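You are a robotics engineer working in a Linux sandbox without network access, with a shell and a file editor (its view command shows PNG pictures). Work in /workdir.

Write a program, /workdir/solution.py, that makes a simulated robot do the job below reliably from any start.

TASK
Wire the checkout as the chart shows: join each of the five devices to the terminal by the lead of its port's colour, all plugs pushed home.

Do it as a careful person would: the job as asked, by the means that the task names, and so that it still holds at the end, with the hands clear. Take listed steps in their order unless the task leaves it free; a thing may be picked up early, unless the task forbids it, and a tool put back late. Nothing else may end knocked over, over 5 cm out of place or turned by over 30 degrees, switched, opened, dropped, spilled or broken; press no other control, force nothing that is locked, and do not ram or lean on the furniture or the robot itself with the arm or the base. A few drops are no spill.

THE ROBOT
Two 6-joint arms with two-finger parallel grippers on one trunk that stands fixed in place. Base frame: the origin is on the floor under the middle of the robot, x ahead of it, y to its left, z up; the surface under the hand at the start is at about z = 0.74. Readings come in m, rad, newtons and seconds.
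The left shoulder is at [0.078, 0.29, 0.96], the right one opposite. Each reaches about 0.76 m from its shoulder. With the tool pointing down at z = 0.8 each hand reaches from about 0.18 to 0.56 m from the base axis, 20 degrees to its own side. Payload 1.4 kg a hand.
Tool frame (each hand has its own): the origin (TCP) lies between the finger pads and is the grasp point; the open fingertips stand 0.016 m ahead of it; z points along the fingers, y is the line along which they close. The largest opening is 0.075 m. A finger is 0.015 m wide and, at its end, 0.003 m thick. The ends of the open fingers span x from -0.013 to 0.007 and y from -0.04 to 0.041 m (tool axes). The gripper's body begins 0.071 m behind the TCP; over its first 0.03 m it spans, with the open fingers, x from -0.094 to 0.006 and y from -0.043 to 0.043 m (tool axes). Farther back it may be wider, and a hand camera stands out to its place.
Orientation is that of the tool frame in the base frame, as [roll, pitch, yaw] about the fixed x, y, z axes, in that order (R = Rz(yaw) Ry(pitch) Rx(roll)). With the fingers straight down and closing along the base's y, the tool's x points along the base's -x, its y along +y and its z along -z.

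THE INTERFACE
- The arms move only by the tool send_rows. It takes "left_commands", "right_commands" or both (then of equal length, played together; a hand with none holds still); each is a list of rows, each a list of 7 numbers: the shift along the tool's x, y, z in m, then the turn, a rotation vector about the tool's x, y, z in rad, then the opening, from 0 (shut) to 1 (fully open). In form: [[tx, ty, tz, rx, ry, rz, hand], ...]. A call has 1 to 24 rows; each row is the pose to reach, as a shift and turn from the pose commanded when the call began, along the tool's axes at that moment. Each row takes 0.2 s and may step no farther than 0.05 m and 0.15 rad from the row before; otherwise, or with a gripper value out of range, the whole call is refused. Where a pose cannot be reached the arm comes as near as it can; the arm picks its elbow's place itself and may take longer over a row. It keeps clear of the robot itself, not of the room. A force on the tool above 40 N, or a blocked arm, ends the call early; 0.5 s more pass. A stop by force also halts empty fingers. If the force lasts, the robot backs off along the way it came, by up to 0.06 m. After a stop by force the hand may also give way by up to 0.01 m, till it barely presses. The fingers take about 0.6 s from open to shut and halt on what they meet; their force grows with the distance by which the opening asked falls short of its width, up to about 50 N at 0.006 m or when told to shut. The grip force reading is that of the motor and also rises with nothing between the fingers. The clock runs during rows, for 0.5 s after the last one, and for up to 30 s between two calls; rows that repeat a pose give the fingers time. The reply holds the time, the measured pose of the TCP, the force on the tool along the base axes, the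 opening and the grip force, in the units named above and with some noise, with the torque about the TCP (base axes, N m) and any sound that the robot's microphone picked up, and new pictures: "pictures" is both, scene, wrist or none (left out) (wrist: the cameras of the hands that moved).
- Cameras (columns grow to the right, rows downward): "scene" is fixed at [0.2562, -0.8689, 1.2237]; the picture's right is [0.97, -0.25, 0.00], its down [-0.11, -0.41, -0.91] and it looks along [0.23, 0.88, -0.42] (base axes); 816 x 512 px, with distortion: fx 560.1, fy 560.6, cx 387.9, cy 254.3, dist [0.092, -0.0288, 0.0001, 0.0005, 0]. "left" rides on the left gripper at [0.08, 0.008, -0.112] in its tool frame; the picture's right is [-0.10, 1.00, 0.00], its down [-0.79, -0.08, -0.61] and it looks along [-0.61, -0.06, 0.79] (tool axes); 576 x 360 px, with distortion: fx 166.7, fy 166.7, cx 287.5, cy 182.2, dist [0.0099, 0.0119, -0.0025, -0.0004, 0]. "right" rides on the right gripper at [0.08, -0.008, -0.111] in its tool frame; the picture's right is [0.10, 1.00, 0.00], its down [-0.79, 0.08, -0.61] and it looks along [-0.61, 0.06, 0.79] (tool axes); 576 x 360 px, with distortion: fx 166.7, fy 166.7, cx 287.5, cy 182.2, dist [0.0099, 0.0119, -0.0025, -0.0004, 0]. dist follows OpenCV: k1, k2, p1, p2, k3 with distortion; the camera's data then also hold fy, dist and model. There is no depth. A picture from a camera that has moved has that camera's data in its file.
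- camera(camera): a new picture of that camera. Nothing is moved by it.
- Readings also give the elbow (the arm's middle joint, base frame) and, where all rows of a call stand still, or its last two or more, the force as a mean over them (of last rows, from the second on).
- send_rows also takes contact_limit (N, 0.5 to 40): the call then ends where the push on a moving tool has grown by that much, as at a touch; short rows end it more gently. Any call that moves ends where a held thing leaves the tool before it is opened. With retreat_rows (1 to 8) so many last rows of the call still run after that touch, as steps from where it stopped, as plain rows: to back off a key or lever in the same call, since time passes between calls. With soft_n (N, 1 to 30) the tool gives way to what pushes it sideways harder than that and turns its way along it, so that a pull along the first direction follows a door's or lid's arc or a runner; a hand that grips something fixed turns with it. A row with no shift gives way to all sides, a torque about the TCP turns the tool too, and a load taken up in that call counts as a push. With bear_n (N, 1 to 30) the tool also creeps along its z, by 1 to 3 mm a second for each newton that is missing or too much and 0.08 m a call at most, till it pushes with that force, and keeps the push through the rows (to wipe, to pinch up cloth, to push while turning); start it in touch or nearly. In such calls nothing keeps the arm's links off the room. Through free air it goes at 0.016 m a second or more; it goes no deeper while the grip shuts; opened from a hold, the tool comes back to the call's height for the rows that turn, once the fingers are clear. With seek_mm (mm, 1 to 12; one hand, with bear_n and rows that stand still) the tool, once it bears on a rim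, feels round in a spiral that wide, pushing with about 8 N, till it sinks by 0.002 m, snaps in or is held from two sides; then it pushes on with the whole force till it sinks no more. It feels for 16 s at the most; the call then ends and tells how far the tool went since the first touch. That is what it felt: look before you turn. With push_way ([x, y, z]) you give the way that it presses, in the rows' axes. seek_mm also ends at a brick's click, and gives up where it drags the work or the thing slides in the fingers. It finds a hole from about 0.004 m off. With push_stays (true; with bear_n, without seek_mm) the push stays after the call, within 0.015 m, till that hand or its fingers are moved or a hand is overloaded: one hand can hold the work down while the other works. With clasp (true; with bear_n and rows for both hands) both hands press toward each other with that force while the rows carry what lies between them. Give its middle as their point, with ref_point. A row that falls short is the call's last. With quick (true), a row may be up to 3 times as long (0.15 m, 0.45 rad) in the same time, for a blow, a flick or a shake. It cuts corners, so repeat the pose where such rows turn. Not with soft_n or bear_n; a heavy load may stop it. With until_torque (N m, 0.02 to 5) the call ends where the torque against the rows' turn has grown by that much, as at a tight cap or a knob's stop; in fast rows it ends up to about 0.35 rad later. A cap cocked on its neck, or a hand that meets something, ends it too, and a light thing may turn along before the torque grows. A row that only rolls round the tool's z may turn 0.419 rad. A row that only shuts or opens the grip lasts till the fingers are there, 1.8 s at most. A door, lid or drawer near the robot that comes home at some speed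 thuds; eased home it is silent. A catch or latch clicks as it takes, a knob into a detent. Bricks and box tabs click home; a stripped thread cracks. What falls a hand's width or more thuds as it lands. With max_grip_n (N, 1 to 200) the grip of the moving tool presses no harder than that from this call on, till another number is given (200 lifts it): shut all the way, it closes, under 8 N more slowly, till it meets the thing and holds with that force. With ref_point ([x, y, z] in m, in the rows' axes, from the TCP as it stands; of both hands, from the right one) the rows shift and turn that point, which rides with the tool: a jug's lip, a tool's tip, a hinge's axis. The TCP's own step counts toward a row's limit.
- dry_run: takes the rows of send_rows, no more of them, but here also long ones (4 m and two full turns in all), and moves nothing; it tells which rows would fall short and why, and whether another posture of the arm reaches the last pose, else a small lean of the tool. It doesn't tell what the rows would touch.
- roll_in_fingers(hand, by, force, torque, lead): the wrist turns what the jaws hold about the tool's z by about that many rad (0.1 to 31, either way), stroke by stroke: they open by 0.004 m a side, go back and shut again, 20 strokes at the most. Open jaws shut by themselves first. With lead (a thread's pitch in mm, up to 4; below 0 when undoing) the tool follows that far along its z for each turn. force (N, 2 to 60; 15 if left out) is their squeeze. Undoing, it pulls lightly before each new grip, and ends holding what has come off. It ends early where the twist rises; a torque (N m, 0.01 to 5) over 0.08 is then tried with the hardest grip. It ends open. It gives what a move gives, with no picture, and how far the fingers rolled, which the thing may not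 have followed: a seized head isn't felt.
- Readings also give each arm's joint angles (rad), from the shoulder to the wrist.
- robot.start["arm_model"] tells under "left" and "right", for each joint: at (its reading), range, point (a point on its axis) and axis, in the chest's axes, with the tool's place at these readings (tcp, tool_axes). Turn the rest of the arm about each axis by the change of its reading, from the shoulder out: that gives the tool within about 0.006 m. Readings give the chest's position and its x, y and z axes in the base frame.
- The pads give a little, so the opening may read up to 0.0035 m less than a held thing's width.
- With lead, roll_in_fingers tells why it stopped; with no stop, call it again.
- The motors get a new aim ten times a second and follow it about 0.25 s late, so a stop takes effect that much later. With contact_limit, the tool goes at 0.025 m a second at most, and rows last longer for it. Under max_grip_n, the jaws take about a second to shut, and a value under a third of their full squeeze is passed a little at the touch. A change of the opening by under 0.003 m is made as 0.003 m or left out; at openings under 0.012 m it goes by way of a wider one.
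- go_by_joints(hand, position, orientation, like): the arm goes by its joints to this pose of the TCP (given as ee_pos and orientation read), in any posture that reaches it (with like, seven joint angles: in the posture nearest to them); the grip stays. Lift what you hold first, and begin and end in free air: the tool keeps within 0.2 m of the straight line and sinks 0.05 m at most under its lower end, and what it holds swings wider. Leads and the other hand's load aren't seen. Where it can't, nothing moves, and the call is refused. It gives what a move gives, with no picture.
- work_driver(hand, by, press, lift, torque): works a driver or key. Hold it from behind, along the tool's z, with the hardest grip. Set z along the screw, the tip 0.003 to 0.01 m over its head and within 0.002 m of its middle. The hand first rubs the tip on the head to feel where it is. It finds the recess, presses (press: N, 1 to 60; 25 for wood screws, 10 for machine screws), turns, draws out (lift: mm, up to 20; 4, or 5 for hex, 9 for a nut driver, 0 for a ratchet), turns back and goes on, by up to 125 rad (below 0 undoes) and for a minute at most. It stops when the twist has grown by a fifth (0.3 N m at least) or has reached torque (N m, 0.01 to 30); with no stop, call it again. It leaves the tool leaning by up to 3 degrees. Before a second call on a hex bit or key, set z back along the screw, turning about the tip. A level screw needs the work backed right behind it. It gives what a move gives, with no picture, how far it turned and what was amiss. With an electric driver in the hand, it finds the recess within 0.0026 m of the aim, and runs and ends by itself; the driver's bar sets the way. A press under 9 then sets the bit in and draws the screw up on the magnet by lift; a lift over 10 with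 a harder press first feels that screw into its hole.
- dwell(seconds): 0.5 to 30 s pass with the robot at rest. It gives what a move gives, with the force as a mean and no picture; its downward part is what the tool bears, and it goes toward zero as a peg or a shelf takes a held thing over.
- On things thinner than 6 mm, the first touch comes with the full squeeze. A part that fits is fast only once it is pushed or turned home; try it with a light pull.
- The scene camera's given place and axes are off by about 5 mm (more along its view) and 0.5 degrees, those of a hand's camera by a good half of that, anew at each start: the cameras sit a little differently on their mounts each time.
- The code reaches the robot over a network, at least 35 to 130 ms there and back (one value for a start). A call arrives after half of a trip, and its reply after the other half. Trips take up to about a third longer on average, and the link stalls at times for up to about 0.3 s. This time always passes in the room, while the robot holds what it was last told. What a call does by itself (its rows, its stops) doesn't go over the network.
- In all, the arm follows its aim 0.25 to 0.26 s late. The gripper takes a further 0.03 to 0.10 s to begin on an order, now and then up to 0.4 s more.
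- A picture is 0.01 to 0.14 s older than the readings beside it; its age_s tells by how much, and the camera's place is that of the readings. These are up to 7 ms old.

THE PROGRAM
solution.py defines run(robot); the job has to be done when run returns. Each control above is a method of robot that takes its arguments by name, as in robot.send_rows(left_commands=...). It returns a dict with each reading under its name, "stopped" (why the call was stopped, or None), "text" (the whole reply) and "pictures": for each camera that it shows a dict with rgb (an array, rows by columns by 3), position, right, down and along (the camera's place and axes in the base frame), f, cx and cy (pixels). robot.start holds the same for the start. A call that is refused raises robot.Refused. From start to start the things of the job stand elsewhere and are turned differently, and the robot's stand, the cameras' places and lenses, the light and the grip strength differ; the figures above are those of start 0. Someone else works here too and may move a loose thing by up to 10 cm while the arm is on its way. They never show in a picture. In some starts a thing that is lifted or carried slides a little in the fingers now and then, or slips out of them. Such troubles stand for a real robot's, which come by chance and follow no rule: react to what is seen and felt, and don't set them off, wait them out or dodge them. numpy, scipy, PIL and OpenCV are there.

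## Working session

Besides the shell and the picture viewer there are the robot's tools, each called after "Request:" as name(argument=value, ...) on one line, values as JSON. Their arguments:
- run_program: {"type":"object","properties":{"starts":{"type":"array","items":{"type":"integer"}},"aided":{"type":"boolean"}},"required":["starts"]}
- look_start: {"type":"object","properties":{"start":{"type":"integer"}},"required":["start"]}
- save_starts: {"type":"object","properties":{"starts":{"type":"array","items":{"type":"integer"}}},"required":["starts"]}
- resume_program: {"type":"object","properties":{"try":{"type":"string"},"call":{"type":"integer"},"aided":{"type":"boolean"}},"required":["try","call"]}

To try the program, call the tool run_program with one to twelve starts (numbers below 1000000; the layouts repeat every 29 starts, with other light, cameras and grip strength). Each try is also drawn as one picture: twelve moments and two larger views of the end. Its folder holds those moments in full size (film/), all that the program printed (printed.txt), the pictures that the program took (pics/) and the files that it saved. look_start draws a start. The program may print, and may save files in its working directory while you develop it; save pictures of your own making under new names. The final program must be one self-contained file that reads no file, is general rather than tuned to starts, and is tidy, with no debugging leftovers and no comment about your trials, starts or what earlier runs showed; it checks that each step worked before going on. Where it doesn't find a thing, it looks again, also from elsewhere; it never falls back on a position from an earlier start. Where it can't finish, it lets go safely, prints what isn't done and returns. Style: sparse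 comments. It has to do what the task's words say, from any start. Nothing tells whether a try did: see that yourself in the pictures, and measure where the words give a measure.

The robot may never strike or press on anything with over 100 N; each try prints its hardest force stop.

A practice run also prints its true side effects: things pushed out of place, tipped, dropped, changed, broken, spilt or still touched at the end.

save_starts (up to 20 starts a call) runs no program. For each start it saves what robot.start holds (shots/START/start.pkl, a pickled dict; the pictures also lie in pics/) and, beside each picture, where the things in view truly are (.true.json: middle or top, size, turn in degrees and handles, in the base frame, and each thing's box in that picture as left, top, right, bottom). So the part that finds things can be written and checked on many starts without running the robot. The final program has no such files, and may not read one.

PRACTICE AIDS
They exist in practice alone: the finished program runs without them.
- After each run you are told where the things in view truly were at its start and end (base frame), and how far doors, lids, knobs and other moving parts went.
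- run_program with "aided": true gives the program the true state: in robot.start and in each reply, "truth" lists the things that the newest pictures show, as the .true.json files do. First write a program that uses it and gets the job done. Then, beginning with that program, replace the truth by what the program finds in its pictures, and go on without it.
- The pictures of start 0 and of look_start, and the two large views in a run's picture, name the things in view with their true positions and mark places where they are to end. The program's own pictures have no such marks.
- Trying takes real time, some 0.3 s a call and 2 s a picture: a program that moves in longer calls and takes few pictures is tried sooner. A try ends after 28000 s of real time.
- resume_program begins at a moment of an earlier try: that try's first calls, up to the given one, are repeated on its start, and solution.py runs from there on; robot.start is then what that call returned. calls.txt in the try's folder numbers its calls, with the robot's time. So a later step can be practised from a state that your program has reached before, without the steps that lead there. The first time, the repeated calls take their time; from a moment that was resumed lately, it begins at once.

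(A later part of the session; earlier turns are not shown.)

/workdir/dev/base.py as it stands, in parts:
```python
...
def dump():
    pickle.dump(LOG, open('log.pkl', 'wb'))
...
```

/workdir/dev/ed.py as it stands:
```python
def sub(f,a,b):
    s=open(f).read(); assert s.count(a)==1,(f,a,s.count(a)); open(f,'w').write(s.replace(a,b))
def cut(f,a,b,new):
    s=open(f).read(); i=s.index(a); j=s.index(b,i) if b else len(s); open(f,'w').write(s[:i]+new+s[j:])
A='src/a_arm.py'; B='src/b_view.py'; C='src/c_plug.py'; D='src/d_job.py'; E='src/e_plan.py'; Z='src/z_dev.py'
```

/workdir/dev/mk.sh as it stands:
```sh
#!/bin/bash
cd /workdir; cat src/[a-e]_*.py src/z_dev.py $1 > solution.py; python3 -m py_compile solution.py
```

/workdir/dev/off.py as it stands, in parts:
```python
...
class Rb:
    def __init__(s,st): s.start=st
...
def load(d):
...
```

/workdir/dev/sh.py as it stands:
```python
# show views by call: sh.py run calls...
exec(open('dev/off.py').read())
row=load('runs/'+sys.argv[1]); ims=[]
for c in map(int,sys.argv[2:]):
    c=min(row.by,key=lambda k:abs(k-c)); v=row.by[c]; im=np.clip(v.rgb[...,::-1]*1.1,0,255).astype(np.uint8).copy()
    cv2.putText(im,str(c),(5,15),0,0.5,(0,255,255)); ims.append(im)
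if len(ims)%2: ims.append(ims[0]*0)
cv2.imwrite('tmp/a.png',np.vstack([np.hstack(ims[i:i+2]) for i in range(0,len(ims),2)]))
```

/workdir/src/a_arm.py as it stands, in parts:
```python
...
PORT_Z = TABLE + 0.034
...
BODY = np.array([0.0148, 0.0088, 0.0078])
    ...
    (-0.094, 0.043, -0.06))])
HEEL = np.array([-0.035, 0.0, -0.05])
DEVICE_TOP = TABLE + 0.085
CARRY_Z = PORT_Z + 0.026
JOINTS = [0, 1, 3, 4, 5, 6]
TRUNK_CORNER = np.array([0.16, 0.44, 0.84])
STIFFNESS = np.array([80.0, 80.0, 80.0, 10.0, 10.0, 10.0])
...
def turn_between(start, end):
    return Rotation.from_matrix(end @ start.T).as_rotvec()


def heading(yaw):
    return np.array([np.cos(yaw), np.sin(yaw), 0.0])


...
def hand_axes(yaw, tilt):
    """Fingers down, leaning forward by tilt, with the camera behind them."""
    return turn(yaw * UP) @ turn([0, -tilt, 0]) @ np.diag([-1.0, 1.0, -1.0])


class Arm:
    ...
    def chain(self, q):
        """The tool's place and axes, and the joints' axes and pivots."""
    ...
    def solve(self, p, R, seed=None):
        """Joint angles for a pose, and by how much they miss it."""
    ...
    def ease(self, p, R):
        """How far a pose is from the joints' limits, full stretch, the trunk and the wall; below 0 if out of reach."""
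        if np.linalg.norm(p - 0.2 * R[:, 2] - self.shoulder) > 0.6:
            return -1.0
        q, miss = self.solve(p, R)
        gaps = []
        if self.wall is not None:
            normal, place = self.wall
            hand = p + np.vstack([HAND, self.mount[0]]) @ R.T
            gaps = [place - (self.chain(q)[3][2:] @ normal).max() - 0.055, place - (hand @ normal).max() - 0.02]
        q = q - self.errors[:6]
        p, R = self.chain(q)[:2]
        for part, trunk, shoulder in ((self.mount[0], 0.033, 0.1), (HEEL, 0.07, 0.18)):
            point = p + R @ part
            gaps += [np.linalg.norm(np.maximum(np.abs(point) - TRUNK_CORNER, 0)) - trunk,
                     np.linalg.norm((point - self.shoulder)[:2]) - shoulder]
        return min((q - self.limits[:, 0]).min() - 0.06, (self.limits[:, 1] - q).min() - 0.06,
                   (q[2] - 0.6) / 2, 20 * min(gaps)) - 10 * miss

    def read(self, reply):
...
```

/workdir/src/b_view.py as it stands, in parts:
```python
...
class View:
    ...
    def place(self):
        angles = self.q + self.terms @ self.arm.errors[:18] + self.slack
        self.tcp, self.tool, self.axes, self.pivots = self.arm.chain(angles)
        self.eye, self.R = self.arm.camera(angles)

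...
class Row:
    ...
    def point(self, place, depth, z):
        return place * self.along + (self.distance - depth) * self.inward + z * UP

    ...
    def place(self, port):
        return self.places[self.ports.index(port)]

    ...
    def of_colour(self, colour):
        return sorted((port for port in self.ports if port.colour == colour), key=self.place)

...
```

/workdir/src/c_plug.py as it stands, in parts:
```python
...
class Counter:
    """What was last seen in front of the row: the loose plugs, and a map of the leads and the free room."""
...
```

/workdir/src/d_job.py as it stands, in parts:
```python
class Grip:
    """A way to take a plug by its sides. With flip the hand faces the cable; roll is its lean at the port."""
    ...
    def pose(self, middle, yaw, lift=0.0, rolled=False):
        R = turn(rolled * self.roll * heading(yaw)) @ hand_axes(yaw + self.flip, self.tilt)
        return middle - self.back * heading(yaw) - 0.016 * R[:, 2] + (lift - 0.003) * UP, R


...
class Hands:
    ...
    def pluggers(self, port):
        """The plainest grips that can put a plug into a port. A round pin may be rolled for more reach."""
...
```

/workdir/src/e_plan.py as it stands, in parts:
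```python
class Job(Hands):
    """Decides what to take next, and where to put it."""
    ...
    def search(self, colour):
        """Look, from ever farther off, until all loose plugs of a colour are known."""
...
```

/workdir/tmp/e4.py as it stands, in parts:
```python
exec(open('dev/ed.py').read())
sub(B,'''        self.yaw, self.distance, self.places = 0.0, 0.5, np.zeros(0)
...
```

```bash
cd /workdir; cat dev/x5.py; head -50 runs/025_start7/notes.txt | cut -c1-200; head -30 runs/025_start7/printed.txt | cut -c1-250; python3 dev/sh.py 033_start24 20 30 37 153 380 400
```

```text
exec(open('dev/off.py').read())
import re
from scipy.optimize import minimize
D=pickle.load(open('runs/025_start7/dry.pkl','rb')); arm=Arm(Rb(pickle.load(open('runs/025_start7/log.pkl','rb'))['log'][0]),'left')
from collections import Counter as Cn
print(Cn(re.sub(r'[-\d.]+','#',d[-1])[:95] for d in D).most_common(8))
bad=np.array(['row 3' in d[-1] for d in D]); 
P=np.array([d[0] for d in D]); R=np.array([hand_axes(d[1],d[2]) for d in D])
def gap(pt,corner): return np.linalg.norm(np.maximum(P+R@pt-corner,0),axis=1)
cam=arm.mount[0]
for yend in (0.39,0.41,0.43,0.45,0.47,0.49,1):
    g=gap(cam,[0.16,yend,0.84]); print(yend,[(t,int((bad&(g>t)).sum()),int((~bad&(g<t)).sum())) for t in (0.025,0.033,0.04,0.05)])
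g=gap(cam,[0.16,0.45,0.84])
for i in np.flatnonzero(bad&(g>0.033))[:25]: print(P[i].round(3),round(D[i][1],2),D[i][2],D[i][3].round(2),D[i][4].round(3),round(g[i],3),re.findall(r'row 3: (.{30}).*?short by ([\d.]+)',D[i][-1]))
print('----')
def box(pt,corner): 
    X=P+R@np.array(pt,float); d=X-corner
    return np.linalg.norm(np.maximum(d,0),axis=1)+np.minimum(d.max(1),0)
def col(pt): return np.linalg.norm((P+R@np.array(pt,float)-arm.shoulder)[:,:2],axis=1)
best=[]
for yend in (0.41,0.43,0.45):
  c=np.array([0.16,yend,0.84])
  for t1 in (0.03,0.033,0.036):
    for t2 in (0.07,0.08,0.09,0.1,0.11):
      for t3 in (0.03,0.04,0.05,0.06,0.07):
        for zb in (-0.05,-0.08,-0.11):
          for q2 in (2.8,2.9,3.1):
            m=np.minimum.reduce([box(cam,c)-t1,col(cam)-t2,box([-0.035,0,zb],c)-t3,(q2-np.array([d[3][2] for d in D]))/10])
            best.append((3*int((bad&(m>0)).sum())+int((~bad&(m<0)).sum()),int((bad&(m>0)).sum()),yend,t1,t2,t3,zb,q2,m))
best.sort(key=lambda b:b[0])
for b in best[:6]: print(b[:-1])
m=best[0][-1]
for i in np.flatnonzero(bad&(m>0))[:25]: print(P[i].round(3),round(D[i][1],2),D[i][2],D[i][3].round(2),D[i][4].round(3),round(m[i],3),re.findall(r'row 3: .*?short by ([\d.]+)',D[i][-1]))
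left hand would fall short: row 3 (row 3: the arm would meet the robot's body; short by 0.042 m and 0.0 rad; no clear posture reaches the last pose from here; it does with the tool turned by [-0.192, -0.349, -0.349] rad about the base axes)
every row is in reach
left hand would fall short: row 3 (row 3: the arm would meet the robot's body; short by 0.008 m and 0.0 rad; no clear posture reaches the last pose from here; it does with the tool turned by [-0.157, -0.209, -0.052] rad about the base axes)
left hand would fall short: row 3 (row 3: the arm would meet the robot's body; short by 0.052 m and 0.0 rad; no clear posture reaches the last pose from here; it does with the tool turned by [-0.227, 0.052, -0.105] rad about the base axes)
left hand would fall short: row 3 (row 3: the arm would meet the robot's body; short by 0.056 m and 0.0 rad; no clear posture reaches the last pose from here; it does with the tool turned by [-0.419, -0.262, -0.157] rad about the base axes)
left hand would fall short: row 3 (row 3: the arm would meet the robot's body; short by 0.028 m and 0.0 rad; no clear posture reaches the last pose from here; it does with the tool turned by [-0.262, 0.0, 0.0] rad about the base axes)
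cpu 2.873994019 FILLED 0 {'red': 0, 'blue': 0, 'green': 0, 'yellow': 0, 'white': 0}
```

View /workdir/runs/033_start24/film.png

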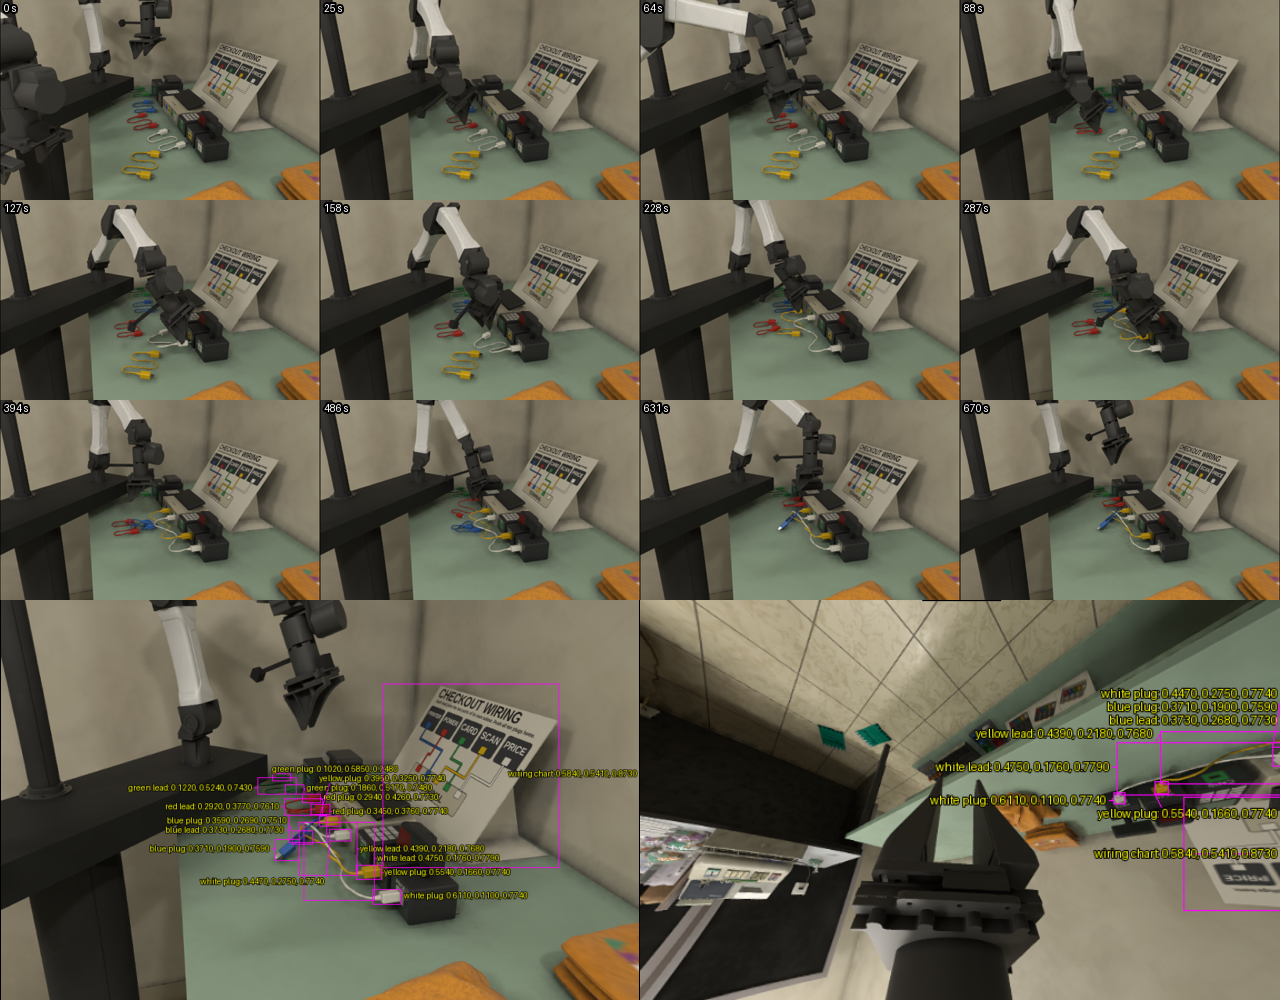

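```bash
cd /workdir; cat dev/x4.py; python3 - <<'E'
import pickle,numpy as np
D=pickle.load(open('/workdir/runs/025_start7/dry.pkl','rb')); print(len(D)); P=np.array([d[0] for d in D]); print(P.min(0),P.max(0),set(round(d[2],2) for d in D))
E
```

```text
def main(job):
    arm=job.arms[0]; rb=REC.robot; out=[]
    rng=np.random.default_rng(0)
    P,R0=arm.chain(arm.command)[:2]
    while len(out)<450:
        r=rng.uniform(0.12,0.36); a=rng.uniform(-0.7,1.7); z=rng.choice([0.762,0.785,0.81,0.85])
        p=np.r_[(arm.shoulder+r*heading(a))[:2],z]; yaw=a+rng.uniform(-1.3,1.3); tilt=rng.choice([0,0.3,0.45,0.6,0.72])
        R=hand_axes(yaw,tilt); q,miss=arm.solve(p,R)
        if miss>1e-3: continue
        cam=p+R@arm.mount[0]
        d=np.linalg.norm(np.maximum(cam-[0.16,0.39,0.84],0))
        if not 0.005<d<0.075: continue
        up=np.r_[(arm.shoulder+0.36*heading(a))[:2],0.95]
        rows=[[float(x) for x in (*R0.T@(to-P),*R0.T@turn_between(R0,A),0.4)] for to,A in ((up,hand_axes(a,0.3)),(np.r_[up[:2],z],R),(p,R))]
        try: t=rb.dry_run(left_commands=rows); t=t['text'] if isinstance(t,dict) else str(t)
        except rb.Refused as e: t='REF '+str(e)
        out.append((p,yaw,tilt,q,cam,t))
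    pickle.dump(out,open('dry.pkl','wb'))
    for o in out[:6]: print(o[-1][:300])
450
[0.02830824 0.08809067 0.762     ] [0.36054873 0.59124695 0.85      ] {np.float64(0.72), np.float64(0.6), np.float64(0.3), np.float64(0.45), np.float64(0.0)}
```

```bash
cd /workdir; cat > dev/x7.py <<'E'
def main(job):
    arm=job.arms[0]; rb=REC.robot; out=[]
    rng=np.random.default_rng(int(arm.q[0]*1e4)%1000)
    P,R0=arm.chain(arm.command)[:2]
    while len(out)<500:
        xy=np.array([0.16,0.44])+rng.uniform([-0.1,-0.15],[0.2,0.2]); yaw=rng.uniform(-0.5,2.4); tilt=rng.uniform(-0.4,0.72)
        if xy[0]<0.15 and xy[1]<0.43: continue
        R=hand_axes(yaw,tilt); p=np.r_[xy,0.745]
        sols=[arm.solve(np.r_[xy,z],R) for z in (0.745,0.93)]
        if any(m>1e-3 or q[2]>3.0 for q,m in sols): continue
        a=np.arctan2(*(p-arm.shoulder)[1::-1]); up=np.r_[(arm.shoulder+0.33*heading(a))[:2],0.95]
        rows=[[float(x) for x in (*R0.T@(to-P),*R0.T@turn_between(R0,A),0.25)] for to,A in ((up,hand_axes(a,0.3)),(np.r_[xy,0.93],R),(p,R))]
        try: t=rb.dry_run(left_commands=rows); t=t['text'] if isinstance(t,dict) else str(t)
        except rb.Refused as e: t='REF '+str(e)
        out.append((p,yaw,tilt,sols[0][0],t))
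    pickle.dump(out,open('dry.pkl','wb'))
E
dev/mk.sh dev/x7.py
```

```text
(no output)
```

Request:
run_program(starts=[24,7], aided=true)

```text
start 24: the program ran to its end; ended at 37 s after 500 calls; force stops 0; side effects: none; picture: runs/034_start24/film.png
truly, at the start (base frame, m): blue lead middle [0.251, 0.365, 0.743]; blue plug middle [0.243, 0.429, 0.748], turned -49.0 degrees; blue plug middle [0.314, 0.348, 0.748], turned -49.0 degrees; red lead middle [0.331, 0.223, 0.743]; red plug middle [0.305, 0.283, 0.748], turned -34.0 degrees; red plug middle [0.395, 0.223, 0.748], turned -34.0 degrees; green lead middle [0.122, 0.524, 0.743]; green plug middle [0.102, 0.585, 0.748], turned -39.0 degrees; green plug middle [0.186, 0.517, 0.748], turned -39.0 degrees; yellow lead middle [0.481, -0.008, 0.743]; yellow plug middle [0.499, 0.053, 0.748], turned -74.0 degrees; yellow plug middle [0.528, -0.051, 0.748], turned -74.0 degrees; white lead middle [0.483, 0.141, 0.743]; white plug middle [0.454, 0.199, 0.748], turned -29.0 degrees; white plug middle [0.549, 0.147, 0.748], turned -29.0 degrees; wiring chart middle [0.584, 0.541, 0.873], turned -46.0 degrees
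truly, at the end (base frame, m): blue lead middle [0.251, 0.365, 0.743]; blue plug middle [0.243, 0.429, 0.748], turned -49.0 degrees; blue plug middle [0.314, 0.348, 0.748], turned -49.0 degrees; red lead middle [0.331, 0.223, 0.743]; red plug middle [0.305, 0.283, 0.748], turned -34.0 degrees; red plug middle [0.395, 0.223, 0.748], turned -34.0 degrees; green lead middle [0.122, 0.524, 0.743]; green plug middle [0.102, 0.585, 0.748], turned -39.0 degrees; green plug middle [0.186, 0.517, 0.748], turned -39.0 degrees; yellow lead middle [0.481, -0.008, 0.743]; yellow plug middle [0.499, 0.053, 0.748], turned -74.0 degrees; yellow plug middle [0.528, -0.051, 0.748], turned -74.0 degrees; white lead middle [0.483, 0.141, 0.743]; white plug middle [0.454, 0.199, 0.748], turned -29.0 degrees; white plug middle [0.549, 0.147, 0.748], turned -29.0 degrees; wiring chart middle [0.584, 0.541, 0.873], turned -46.0 degrees
cpu 2.411478574 FILLED 0 {'red': 0, 'blue': 0, 'green': 0, 'yellow': 0, 'white': 0}

start 7: the program ran to its end; ended at 22 s after 500 calls; force stops 0; side effects: none; picture: runs/034_start7/film.png
truly, at the start (base frame, m): blue lead middle [0.284, 0.407, 0.743]; blue plug middle [0.28, 0.472, 0.748], turned -52.0 degrees; blue plug middle [0.346, 0.386, 0.748], turned -52.0 degrees; red lead middle [0.401, 0.29, 0.743]; red plug middle [0.386, 0.353, 0.748], turned -44.0 degrees; red plug middle [0.464, 0.279, 0.748], turned -43.0 degrees; green lead middle [0.147, 0.518, 0.743]; green plug middle [0.164, 0.58, 0.748], turned -72.0 degrees; green plug middle [0.197, 0.477, 0.748], turned -72.0 degrees; yellow lead middle [0.678, 0.075, 0.743]; yellow plug middle [0.632, 0.12, 0.748], turned -13.0 degrees; yellow plug middle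 [0.738, 0.1, 0.748], turned -9.0 degrees; white lead middle [0.53, 0.177, 0.743]; white plug middle [0.509, 0.238, 0.748], turned -37.0 degrees; white plug middle [0.596, 0.173, 0.748], turned -37.0 degrees; wiring chart middle [0.624, 0.553, 0.873], turned -48.0 degrees
truly, at the end (base frame, m): blue lead middle [0.284, 0.407, 0.743]; blue plug middle [0.28, 0.472, 0.748], turned -52.0 degrees; blue plug middle [0.346, 0.386, 0.748], turned -52.0 degrees; red lead middle [0.401, 0.29, 0.743]; red plug middle [0.386, 0.353, 0.748], turned -44.0 degrees; red plug middle [0.464, 0.279, 0.748], turned -43.0 degrees; green lead middle [0.147, 0.518, 0.743]; green plug middle [0.164, 0.58, 0.748], turned -72.0 degrees; green plug middle [0.197, 0.477, 0.748], turned -72.0 degrees; yellow lead middle [0.678, 0.075, 0.743]; yellow plug middle [0.632, 0.12, 0.748], turned -13.0 degrees; yellow plug middle [0.738, 0.1, 0.748], turned -9.0 degrees; white lead middle [0.53, 0.177, 0.743]; white plug middle [0.509, 0.238, 0.748], turned -37.0 degrees; white plug middle [0.596, 0.173, 0.748], turned -37.0 degrees; wiring chart middle [0.624, 0.553, 0.873], turned -48.0 degrees
cpu 2.553268412 FILLED 0 {'red': 0, 'blue': 0, 'green': 0, 'yellow': 0, 'white': 0}
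```

```bash
cd /workdir; cat > dev/x8.py <<'E'
exec(open('dev/off.py').read())
import re
from collections import Counter as Cn
D=pickle.load(open('runs/034_start7/dry.pkl','rb'))+pickle.load(open('runs/034_start24/dry.pkl','rb'))
arm=Arm(Rb(pickle.load(open('runs/034_start7/log.pkl','rb'))['log'][0]),'left')
for k,n in Cn(re.sub(r'[-\d.]{2,}','#',d[-1])[:110] for d in D).most_common(8): print(n,k)
X=[]
for p,yaw,tilt,q,t in D:
    m=re.search(r"row 3: the arm would meet the robot's body; short by ([\d.]+) m and ([\d.]+)",t)
    if 'row 2' in t or 'row 1' in t: continue
    if m: X.append((*p[:2],yaw,tilt,float(m.group(1)),float(m.group(2))))
    elif 'every row' in t: X.append((*p[:2],yaw,tilt,0,0))
X=np.array(X); print(len(X),(X[:,4]>0).sum(),np.percentile(X[X[:,4]>0,4],[10,50,90]),X[:,5].max())
pickle.dump((X,arm.mount[0],arm.shoulder),open('tmp/X.pkl','wb'))
P=np.c_[X[:,:2],0.745+X[:,4]]; R=np.array([hand_axes(*x[2:4]) for x in X])
def gap(pt,c=TRUNK_CORNER): 
    d=P+R@np.array(pt,float)-c; return np.linalg.norm(np.maximum(d,0),axis=1)+np.minimum(d.max(1),0)
a,b=gap(arm.mount[0])-0.033,gap(HEEL)-0.07
hit=X[:,4]>0
print(np.percentile(np.minimum(a,b)[hit],[1,10,25,50,75,90,99]),np.percentile(np.minimum(a,b)[~hit],[0,1,10,25]))
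for i in np.flatnonzero(hit)[:25]: print(X[i,:5].round(3),round(a[i],3),round(b[i],3),round(gap([0,0,0])[i],3))
E
python3 dev/x8.py
```

```text
774 every row is in reach
202 left hand would fall short: row 3 (row 3: the arm would meet the robot's body; short by # m and # rad; no clea
12 left hand would fall short: row 3 (row 3: the arm would meet the robot's body; short by # m and # rad; another
12 left hand would fall short: row 2, 3 (row 2: the arm would meet the robot's body; short by # m and # rad; no c
988 214 [0.0273 0.09   0.1438] 0.017
[-0.0259 -0.0083 -0.0054  0.0067  0.0239  0.0479  0.1008] [-0.0226 -0.0102  0.0051  0.0241]
[0.24  0.346 0.967 0.154 0.017] -0.006 0.025 0.08
[0.099 0.54  1.896 0.235 0.03 ] -0.008 0.051 0.1
[0.146 0.521 0.991 0.095 0.01 ] -0.012 0.037 0.081
[ 0.15   0.344  0.906 -0.202  0.173] 0.17 0.051 0.078
[0.068 0.544 1.015 0.43  0.052] -0.007 0.044 0.104
[ 0.174  0.464 -0.099 -0.068  0.128] 0.122 0.028 0.043
[ 0.091  0.46   1.144 -0.192  0.124] 0.12 0.023 0.035
[0.187 0.356 0.167 0.062 0.173] 0.151 0.073 0.083
[ 0.205  0.341  1.79  -0.201  0.123] 0.128 0.009 0.053
[0.202 0.301 1.061 0.354 0.122] 0.071 0.029 0.05
[ 0.091  0.464 -0.016 -0.159  0.131] 0.129 0.013 0.043
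[0.248 0.447 0.962 0.425 0.054] -0.002 0.028 0.089
[ 0.181  0.345  0.07  -0.183  0.136] 0.132 0.035 0.046
[ 0.248  0.323 -0.28   0.311  0.043] -0.003 0.036 0.088
[0.103 0.556 1.491 0.459 0.058] -0.006 0.057 0.116
[0.256 0.319 0.242 0.463 0.184] 0.12 0.112 0.131
[0.155 0.433 0.261 0.017 0.129] 0.111 0.019 0.034
[0.159 0.445 1.951 0.01  0.128] 0.112 0.021 0.033
[0.202 0.318 0.577 0.098 0.149] 0.124 0.057 0.069
[0.258 0.452 0.734 0.628 0.083] -0.002 0.04 0.099
[0.136 0.494 1.99  0.214 0.025] -0.009 0.005 0.054
[0.272 0.411 0.449 0.391 0.054] -0.001 0.055 0.112
[ 0.191  0.425  1.911 -0.223  0.131] 0.134 0.013 0.048
[0.165 0.474 2.189 0.501 0.1  ] 0.062 0.006 0.034
[ 0.166  0.426  2.379 -0.126  0.133] 0.132 0.014 0.038
```

```bash
cd /workdir; cat > dev/x9.py <<'E'
exec(open('dev/off.py').read())
from scipy.optimize import least_squares
X,cam,sh=pickle.load(open('tmp/X.pkl','rb'))
P=np.c_[X[:,:2],0.745+X[:,4]]; R=np.array([hand_axes(*x[2:4]) for x in X]); hit=X[:,4]>0
def parts(v):
    c=v[:3]
    def gap(pt):
        d=P+R@np.array(pt,float)-c; return np.linalg.norm(np.maximum(d,0),axis=1)+np.minimum(d.max(1),0)
    col=np.linalg.norm((P+R@cam-sh)[:,:2],axis=1)
    return np.array([gap(cam+[v[3],0,v[4]])-v[5],gap([v[6],0,v[7]])-v[8],np.minimum(gap([v[9],v[12],v[10]]),gap([v[9],-v[12],v[10]]))-v[11],col-v[13]])
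def res(v):
    m=parts(v).min(0); return np.r_[np.where(hit,m,np.minimum(m,0)),0.02*(v-v0)]
v0=np.array([0.16,0.44,0.84,0,0,0.03,0,0.01,0.03,-0.04,-0.06,0.04,0.02,0.07])
r=least_squares(res,v0,loss='cauchy',f_scale=0.004); v=r.x; print(v)
G=parts(v); m=G.min(0); print(np.percentile(m[hit],[1,10,25,50,75,90,99]),np.percentile(m[~hit],[0,0.5,1,2,10]),np.bincount(G.argmin(0)[hit]))
for i in np.flatnonzero(hit&(m>0.008)|(m<-0.008))[:40]: print(X[i,:5].round(3),G[:,i].round(3))
E
python3 dev/x9.py
```

```text
[ 0.1931  0.4648  0.8823  0.0087  0.0005 -0.0187 -0.0057 -0.014   0.0075 -0.059  -0.0763  0.0322 -0.      0.0664]
[-0.021  -0.0041 -0.0017  0.0002  0.0027  0.0117  0.0379] [-0.0127 -0.0038 -0.0008  0.0026  0.015 ] [80 98 17 19]
[ 0.15   0.344  0.906 -0.202  0.173] [ 0.181  0.041  0.066 -0.017]
[0.256 0.319 0.242 0.463 0.184] [0.125 0.08  0.13  0.01 ]
[0.089 0.552 1.145 0.204 0.01 ] [0.01  0.082 0.093 0.098]
[0.088 0.493 1.388 0.019 0.028] [0.018 0.026 0.052 0.047]
[0.211 0.373 1.17  0.205 0.098] [0.07  0.011 0.026 0.039]
[0.247 0.369 0.502 0.448 0.177] [0.12  0.069 0.12  0.013]
[0.222 0.349 0.82  0.307 0.071] [0.031 0.023 0.025 0.019]
[ 0.215  0.39   1.153 -0.035  0.077] [0.072 0.017 0.017 0.053]
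[0.227 0.409 1.387 0.316 0.069] [0.029 0.026 0.013 0.072]
[0.254 0.327 0.02  0.495 0.185] [0.122 0.079 0.13  0.012]
[ 0.245  0.429  2.208 -0.193  0.   ] [ 0.103  0.039 -0.008  0.16 ]
[0.255 0.368 2.231 0.309 0.033] [0.147 0.054 0.01  0.191]
[ 0.262  0.324  2.231 -0.322  0.096] [ 0.149  0.055 -0.009  0.154]
[0.16  0.44  0.297 0.5   0.113] [ 0.049 -0.017  0.039  0.047]
[ 0.211  0.305  0.968 -0.105  0.074] [0.075 0.015 0.024 0.049]
[0.228 0.424 1.024 0.48  0.075] [0.014 0.026 0.022 0.034]
[ 0.231  0.399  2.082 -0.395  0.105] [ 0.134  0.025 -0.015  0.125]
[0.088 0.492 2.116 0.49  0.071] [0.008 0.019 0.018 0.052]
[0.207 0.294 1.054 0.027 0.105] [0.095 0.009 0.03  0.057]
[0.214 0.351 0.078 0.07  0.125] [0.111 0.018 0.069 0.018]
[0.239 0.342 1.228 0.637 0.056] [0.011 0.037 0.017 0.083]
[ 0.181  0.413  0.028 -0.089  0.   ] [-0.    -0.013  0.021  0.063]
[0.174 0.488 1.974 0.639 0.079] [0.046 0.012 0.013 0.104]
[ 0.184  0.373 -0.245  0.162  0.097] [ 0.073 -0.013  0.025  0.043]
[ 0.201  0.293 -0.304 -0.103  0.138] [0.139 0.013 0.068 0.015]
[0.161 0.383 2.01  0.245 0.179] [0.147 0.049 0.098 0.072]
[0.073 0.511 1.396 0.318 0.068] [0.027 0.039 0.048 0.038]
[0.134 0.466 2.136 0.595 0.111] [ 0.036 -0.009  0.038  0.08 ]
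[0.154 0.476 1.331 0.36  0.149] [0.103 0.022 0.079 0.023]
[ 0.125  0.479  0.502 -0.208  0.094] [0.102 0.011 0.021 0.094]
[0.227 0.315 1.055 0.298 0.065] [0.026 0.027 0.021 0.064]
[0.201 0.319 1.231 0.667 0.163] [0.077 0.033 0.09  0.069]
[0.121 0.486 0.636 0.518 0.093] [0.027 0.013 0.027 0.06 ]
[0.215 0.388 1.173 0.497 0.097] [0.034 0.014 0.03  0.036]
[ 0.188  0.395 -0.245  0.2    0.084] [ 0.056 -0.01   0.017  0.065]
[ 0.177  0.459 -0.076  0.437  0.104] [ 0.051 -0.013  0.029  0.11 ]
[ 0.074  0.446  0.012 -0.321  0.145] [0.159 0.012 0.029 0.09 ]
[0.248 0.314 0.237 0.334 0.166] [0.123 0.064 0.115 0.011]
[0.159 0.593 1.716 0.687 0.062] [0.009 0.116 0.095 0.128]
[ 0.175  0.338  1.941 -0.116  0.184] [0.186 0.052 0.083 0.067]
```

```bash
cd /workdir; cat > dev/x9.py <<'E'
exec(open('dev/off.py').read())
from scipy.optimize import least_squares
X,cam,sh=pickle.load(open('tmp/X.pkl','rb'))
X=X[np.linalg.norm(X[:,:2]-sh[:2],axis=1)>0.17]
P=np.c_[X[:,:2],0.745+X[:,4]]; R=np.array([hand_axes(*x[2:4]) for x in X]); hit=X[:,4]>0
def parts(v):
    c=np.r_[v[:2],0.84]
    def gap(pt):
        d=P+R@np.array(pt,float)-c; return np.linalg.norm(np.maximum(d,0),axis=1)+np.minimum(d.max(1),0)
    col=np.linalg.norm((P+R@cam-sh)[:,:2],axis=1)
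    def two(w): return np.minimum(gap([w[0],w[1],w[2]]),gap([w[0],-w[1],w[2]]))-w[3]
    return np.array([gap(cam+[v[3],0,v[4]])-v[5],two(v[6:10]),two(v[10:14]),two(v[14:18]),col-v[2]])
def res(v):
    m=parts(v).min(0); return np.r_[np.where(hit,m,np.minimum(m,0)),0.05*(v-v0)]
best=None; rng=np.random.default_rng(0)
v0=np.array([0.16,0.44,0.08,0,0,0.03, 0,0.015,0.01,0.02, -0.06,0.03,-0.07,0.03, 0,0.03,-0.07,0.03])
for k in range(25):
    r=least_squares(res,v0+rng.normal(0,0.006,len(v0))*(k>0),loss='cauchy',f_scale=0.003)
    if best is None or r.cost<best.cost: best=r
v=best.x; print(v,best.cost)
G=parts(v); m=G.min(0); print(hit.sum(),np.percentile(m[hit],[1,10,25,50,75,90,99]),np.percentile(m[~hit],[0,0.5,1,2,10]),np.bincount(G.argmin(0)[hit]))
for i in np.flatnonzero(hit&(m>0.006)|(m<-0.006))[:40]: print(X[i,:5].round(3),G[:,i].round(3))
E
python3 dev/x9.py
```

```text
[ 0.1514  0.4219  0.0775  0.0078 -0.0071  0.0319  0.0045  0.0413  0.0197  0.0176 -0.0992  0.0597 -0.0454  0.0131 -0.014   0.026  -0.0281  0.0502] 0.0003024229432244217
137 [-0.0064 -0.0021 -0.001   0.0004  0.0014  0.0031  0.019 ] [-0.0064 -0.0031 -0.0008  0.0021  0.0163] [79 19  5 26  8]
[0.088 0.493 1.388 0.019 0.028] [0.018 0.042 0.144 0.029 0.036]
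[0.194 0.451 0.751 0.34  0.137] [0.093 0.049 0.17  0.043 0.015]
[0.266 0.479 0.314 0.404 0.   ] [-0.006  0.114  0.191  0.078  0.099]
[0.228 0.424 1.024 0.48  0.075] [0.013 0.034 0.114 0.007 0.023]
[0.088 0.492 2.116 0.49  0.071] [0.007 0.036 0.102 0.006 0.041]
[0.073 0.511 1.396 0.318 0.068] [0.026 0.066 0.151 0.039 0.026]
[0.154 0.476 1.331 0.36  0.149] [0.102 0.055 0.178 0.053 0.012]
[ 0.142  0.49  -0.051  0.288  0.073] [ 0.074  0.009  0.073 -0.007  0.128]
[0.22  0.359 0.627 0.239 0.169] [ 0.136  0.052  0.165  0.07  -0.006]
[0.129 0.508 1.075 0.346 0.065] [0.02  0.053 0.137 0.027 0.035]
[0.214 0.404 0.225 0.433 0.084] [0.028 0.044 0.136 0.012 0.015]
[0.21  0.461 2.252 0.233 0.067] [ 0.108  0.011  0.065 -0.006  0.144]
```

```bash
cd /workdir; cp -r src src_033; cat > tmp/e5.py <<'E'
exec(open('dev/ed.py').read())
sub(A,"HEEL = np.array([-0.035, 0.0, -0.05])\n",'''# The balls (middle, radius) with which the robot keeps a hand clear of its trunk.
BALLS = np.array([(0.088, 0.0, -0.119, 0.032)] + [(x, y * side, z, radius) for side in (-1, 1) for x, y, z, radius in (
    (0.004, 0.041, 0.02, 0.018), (-0.099, 0.06, -0.045, 0.013), (-0.014, 0.026, -0.028, 0.05))])
''')
sub(A,"TRUNK_CORNER = np.array([0.16, 0.44, 0.84])","TRUNK_CORNER = np.array([0.151, 0.422, 0.84])")
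cut(A,"        for part, trunk, shoulder in","        return min((q - self.limits",'''        balls = p + (BALLS[:, :3] + [0, self.mount[0][1], 0] * (BALLS[:, 1:2] == 0)) @ R.T
        trunk = np.linalg.norm(np.maximum(np.abs(balls) - TRUNK_CORNER, 0), axis=1)
        shoulder = np.linalg.norm((balls - self.shoulder)[:, :2], axis=1) - 0.04
        gaps.append((np.minimum(trunk, shoulder) - BALLS[:, 3]).min() - 0.003)
''')
s=open('dev/off.py').read()
open('dev/off.py','w').write(s+'''
def note(*a): pass
def jobof(d):
    row=load('runs/'+d); job=Job.__new__(Job); Job.__init__(job,Rb(row.log[0])); job.arms,job.row=row.arms,row; job.active=row.arms[0]
    for p in row.ports: p.filled=False
    job.counter=Counter(row); return job,row
def gs(g): return '%s%.2f/%d%s%s'%(g.arm.name[0],g.tilt,g.back*1000,'f'*bool(g.flip),' r%.2f'%g.roll if g.roll else '')
''')
E
python3 tmp/e5.py; cat > dev/u2.py <<'E'
exec(open('dev/off.py').read())
for d in ('033_start7','033_start24'):
    job,row=jobof(d); arm=job.arms[0]; print(d,'errors',np.degrees(arm.errors[:6]).round(1))
    for port in sorted(row.ports,key=row.place): print('  ',port.colour,round(row.place(port),3),[gs(g) for g in job.pluggers(port)])
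    port=row.of_colour('blue')[1]
    for tilt,back in ((0.6,0),(0.45,.006),(0.36,0.01),(0.28,0.014),(0.22,0.018),(0.16,0.018)):
        g=Grip(arm,tilt,back); print('    ',tilt,[round(arm.ease(*g.pose(row.point(row.place(port),BODY[0]+o,PORT_Z),row.yaw))/20*1000,1) for o in (0,0.014,0.024,0.034,0.044)])
E
python3 dev/u2.py
```

```text
033_start7 errors [ 0.2 -0.6  0.3 -0.1 -0.7 -1.6]
   white -0.351 ['l0.60/0 r-0.25', 'l0.72/0 r-0.25']
   yellow -0.271 ['l0.60/0', 'l0.72/0']
   green -0.191 ['l0.60/0', 'l0.72/0']
   white -0.118 ['l0.60/0', 'l0.72/0']
   green -0.082 ['l0.60/0', 'l0.72/0']
   yellow -0.046 ['l0.60/0', 'l0.72/0']
   blue -0.01 ['l0.60/0', 'l0.72/0']
   red 0.026 ['l0.60/0', 'l0.72/0']
   red 0.097 ['l0.60/0', 'l0.72/0']
   blue 0.2 []
     0.6 [np.float64(-23.5), np.float64(-33.3), np.float64(-35.0), np.float64(-35.0), np.float64(-35.0)]
     0.45 [np.float64(-14.8), np.float64(-20.5), np.float64(-21.4), np.float64(-21.3), np.float64(-21.2)]
     0.36 [np.float64(-3.5), np.float64(-8.2), np.float64(-9.3), np.float64(-9.2), np.float64(-9.1)]
     0.28 [np.float64(6.8), np.float64(2.3), np.float64(0.9), np.float64(0.8), np.float64(0.9)]
     0.22 [np.float64(14.1), np.float64(9.6), np.float64(8.2), np.float64(7.9), np.float64(8.0)]
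     0.16 [np.float64(23.2), np.float64(17.6), np.float64(15.6), np.float64(14.7), np.float64(14.6)]
033_start24 errors [-1.6 -0.9  0.5 -1.5 -0.3  1. ]
   white -0.366 ['l0.60/0 r-0.25', 'l0.72/0 r-0.25']
   yellow -0.286 ['l0.60/0', 'l0.72/0']
   green -0.206 ['l0.60/0', 'l0.72/0']
   white -0.133 ['l0.60/0', 'l0.72/0']
   green -0.097 ['l0.60/0', 'l0.72/0']
   yellow -0.06 ['l0.60/0', 'l0.72/0']
   blue -0.025 ['l0.60/0', 'l0.72/0']
   red 0.011 ['l0.60/0', 'l0.72/0']
   red 0.083 ['l0.28/14']
   blue 0.185 []
     0.6 [np.float64(-35.0), np.float64(-35.0), np.float64(-35.0), np.float64(-35.0), np.float64(-35.0)]
     0.45 [np.float64(-19.7), np.float64(-19.5), np.float64(-19.3), np.float64(-19.1), np.float64(-18.9)]
     0.36 [np.float64(-7.4), np.float64(-7.1), np.float64(-7.0), np.float64(-6.8), np.float64(-6.7)]
     0.28 [np.float64(2.9), np.float64(3.1), np.float64(3.3), np.float64(3.4), np.float64(-0.6)]
     0.22 [np.float64(10.2), np.float64(10.4), np.float64(10.5), np.float64(7.1), np.float64(-1.7)]
     0.16 [np.float64(16.9), np.float64(17.1), np.float64(17.3), np.float64(9.6), np.float64(0.6)]
```

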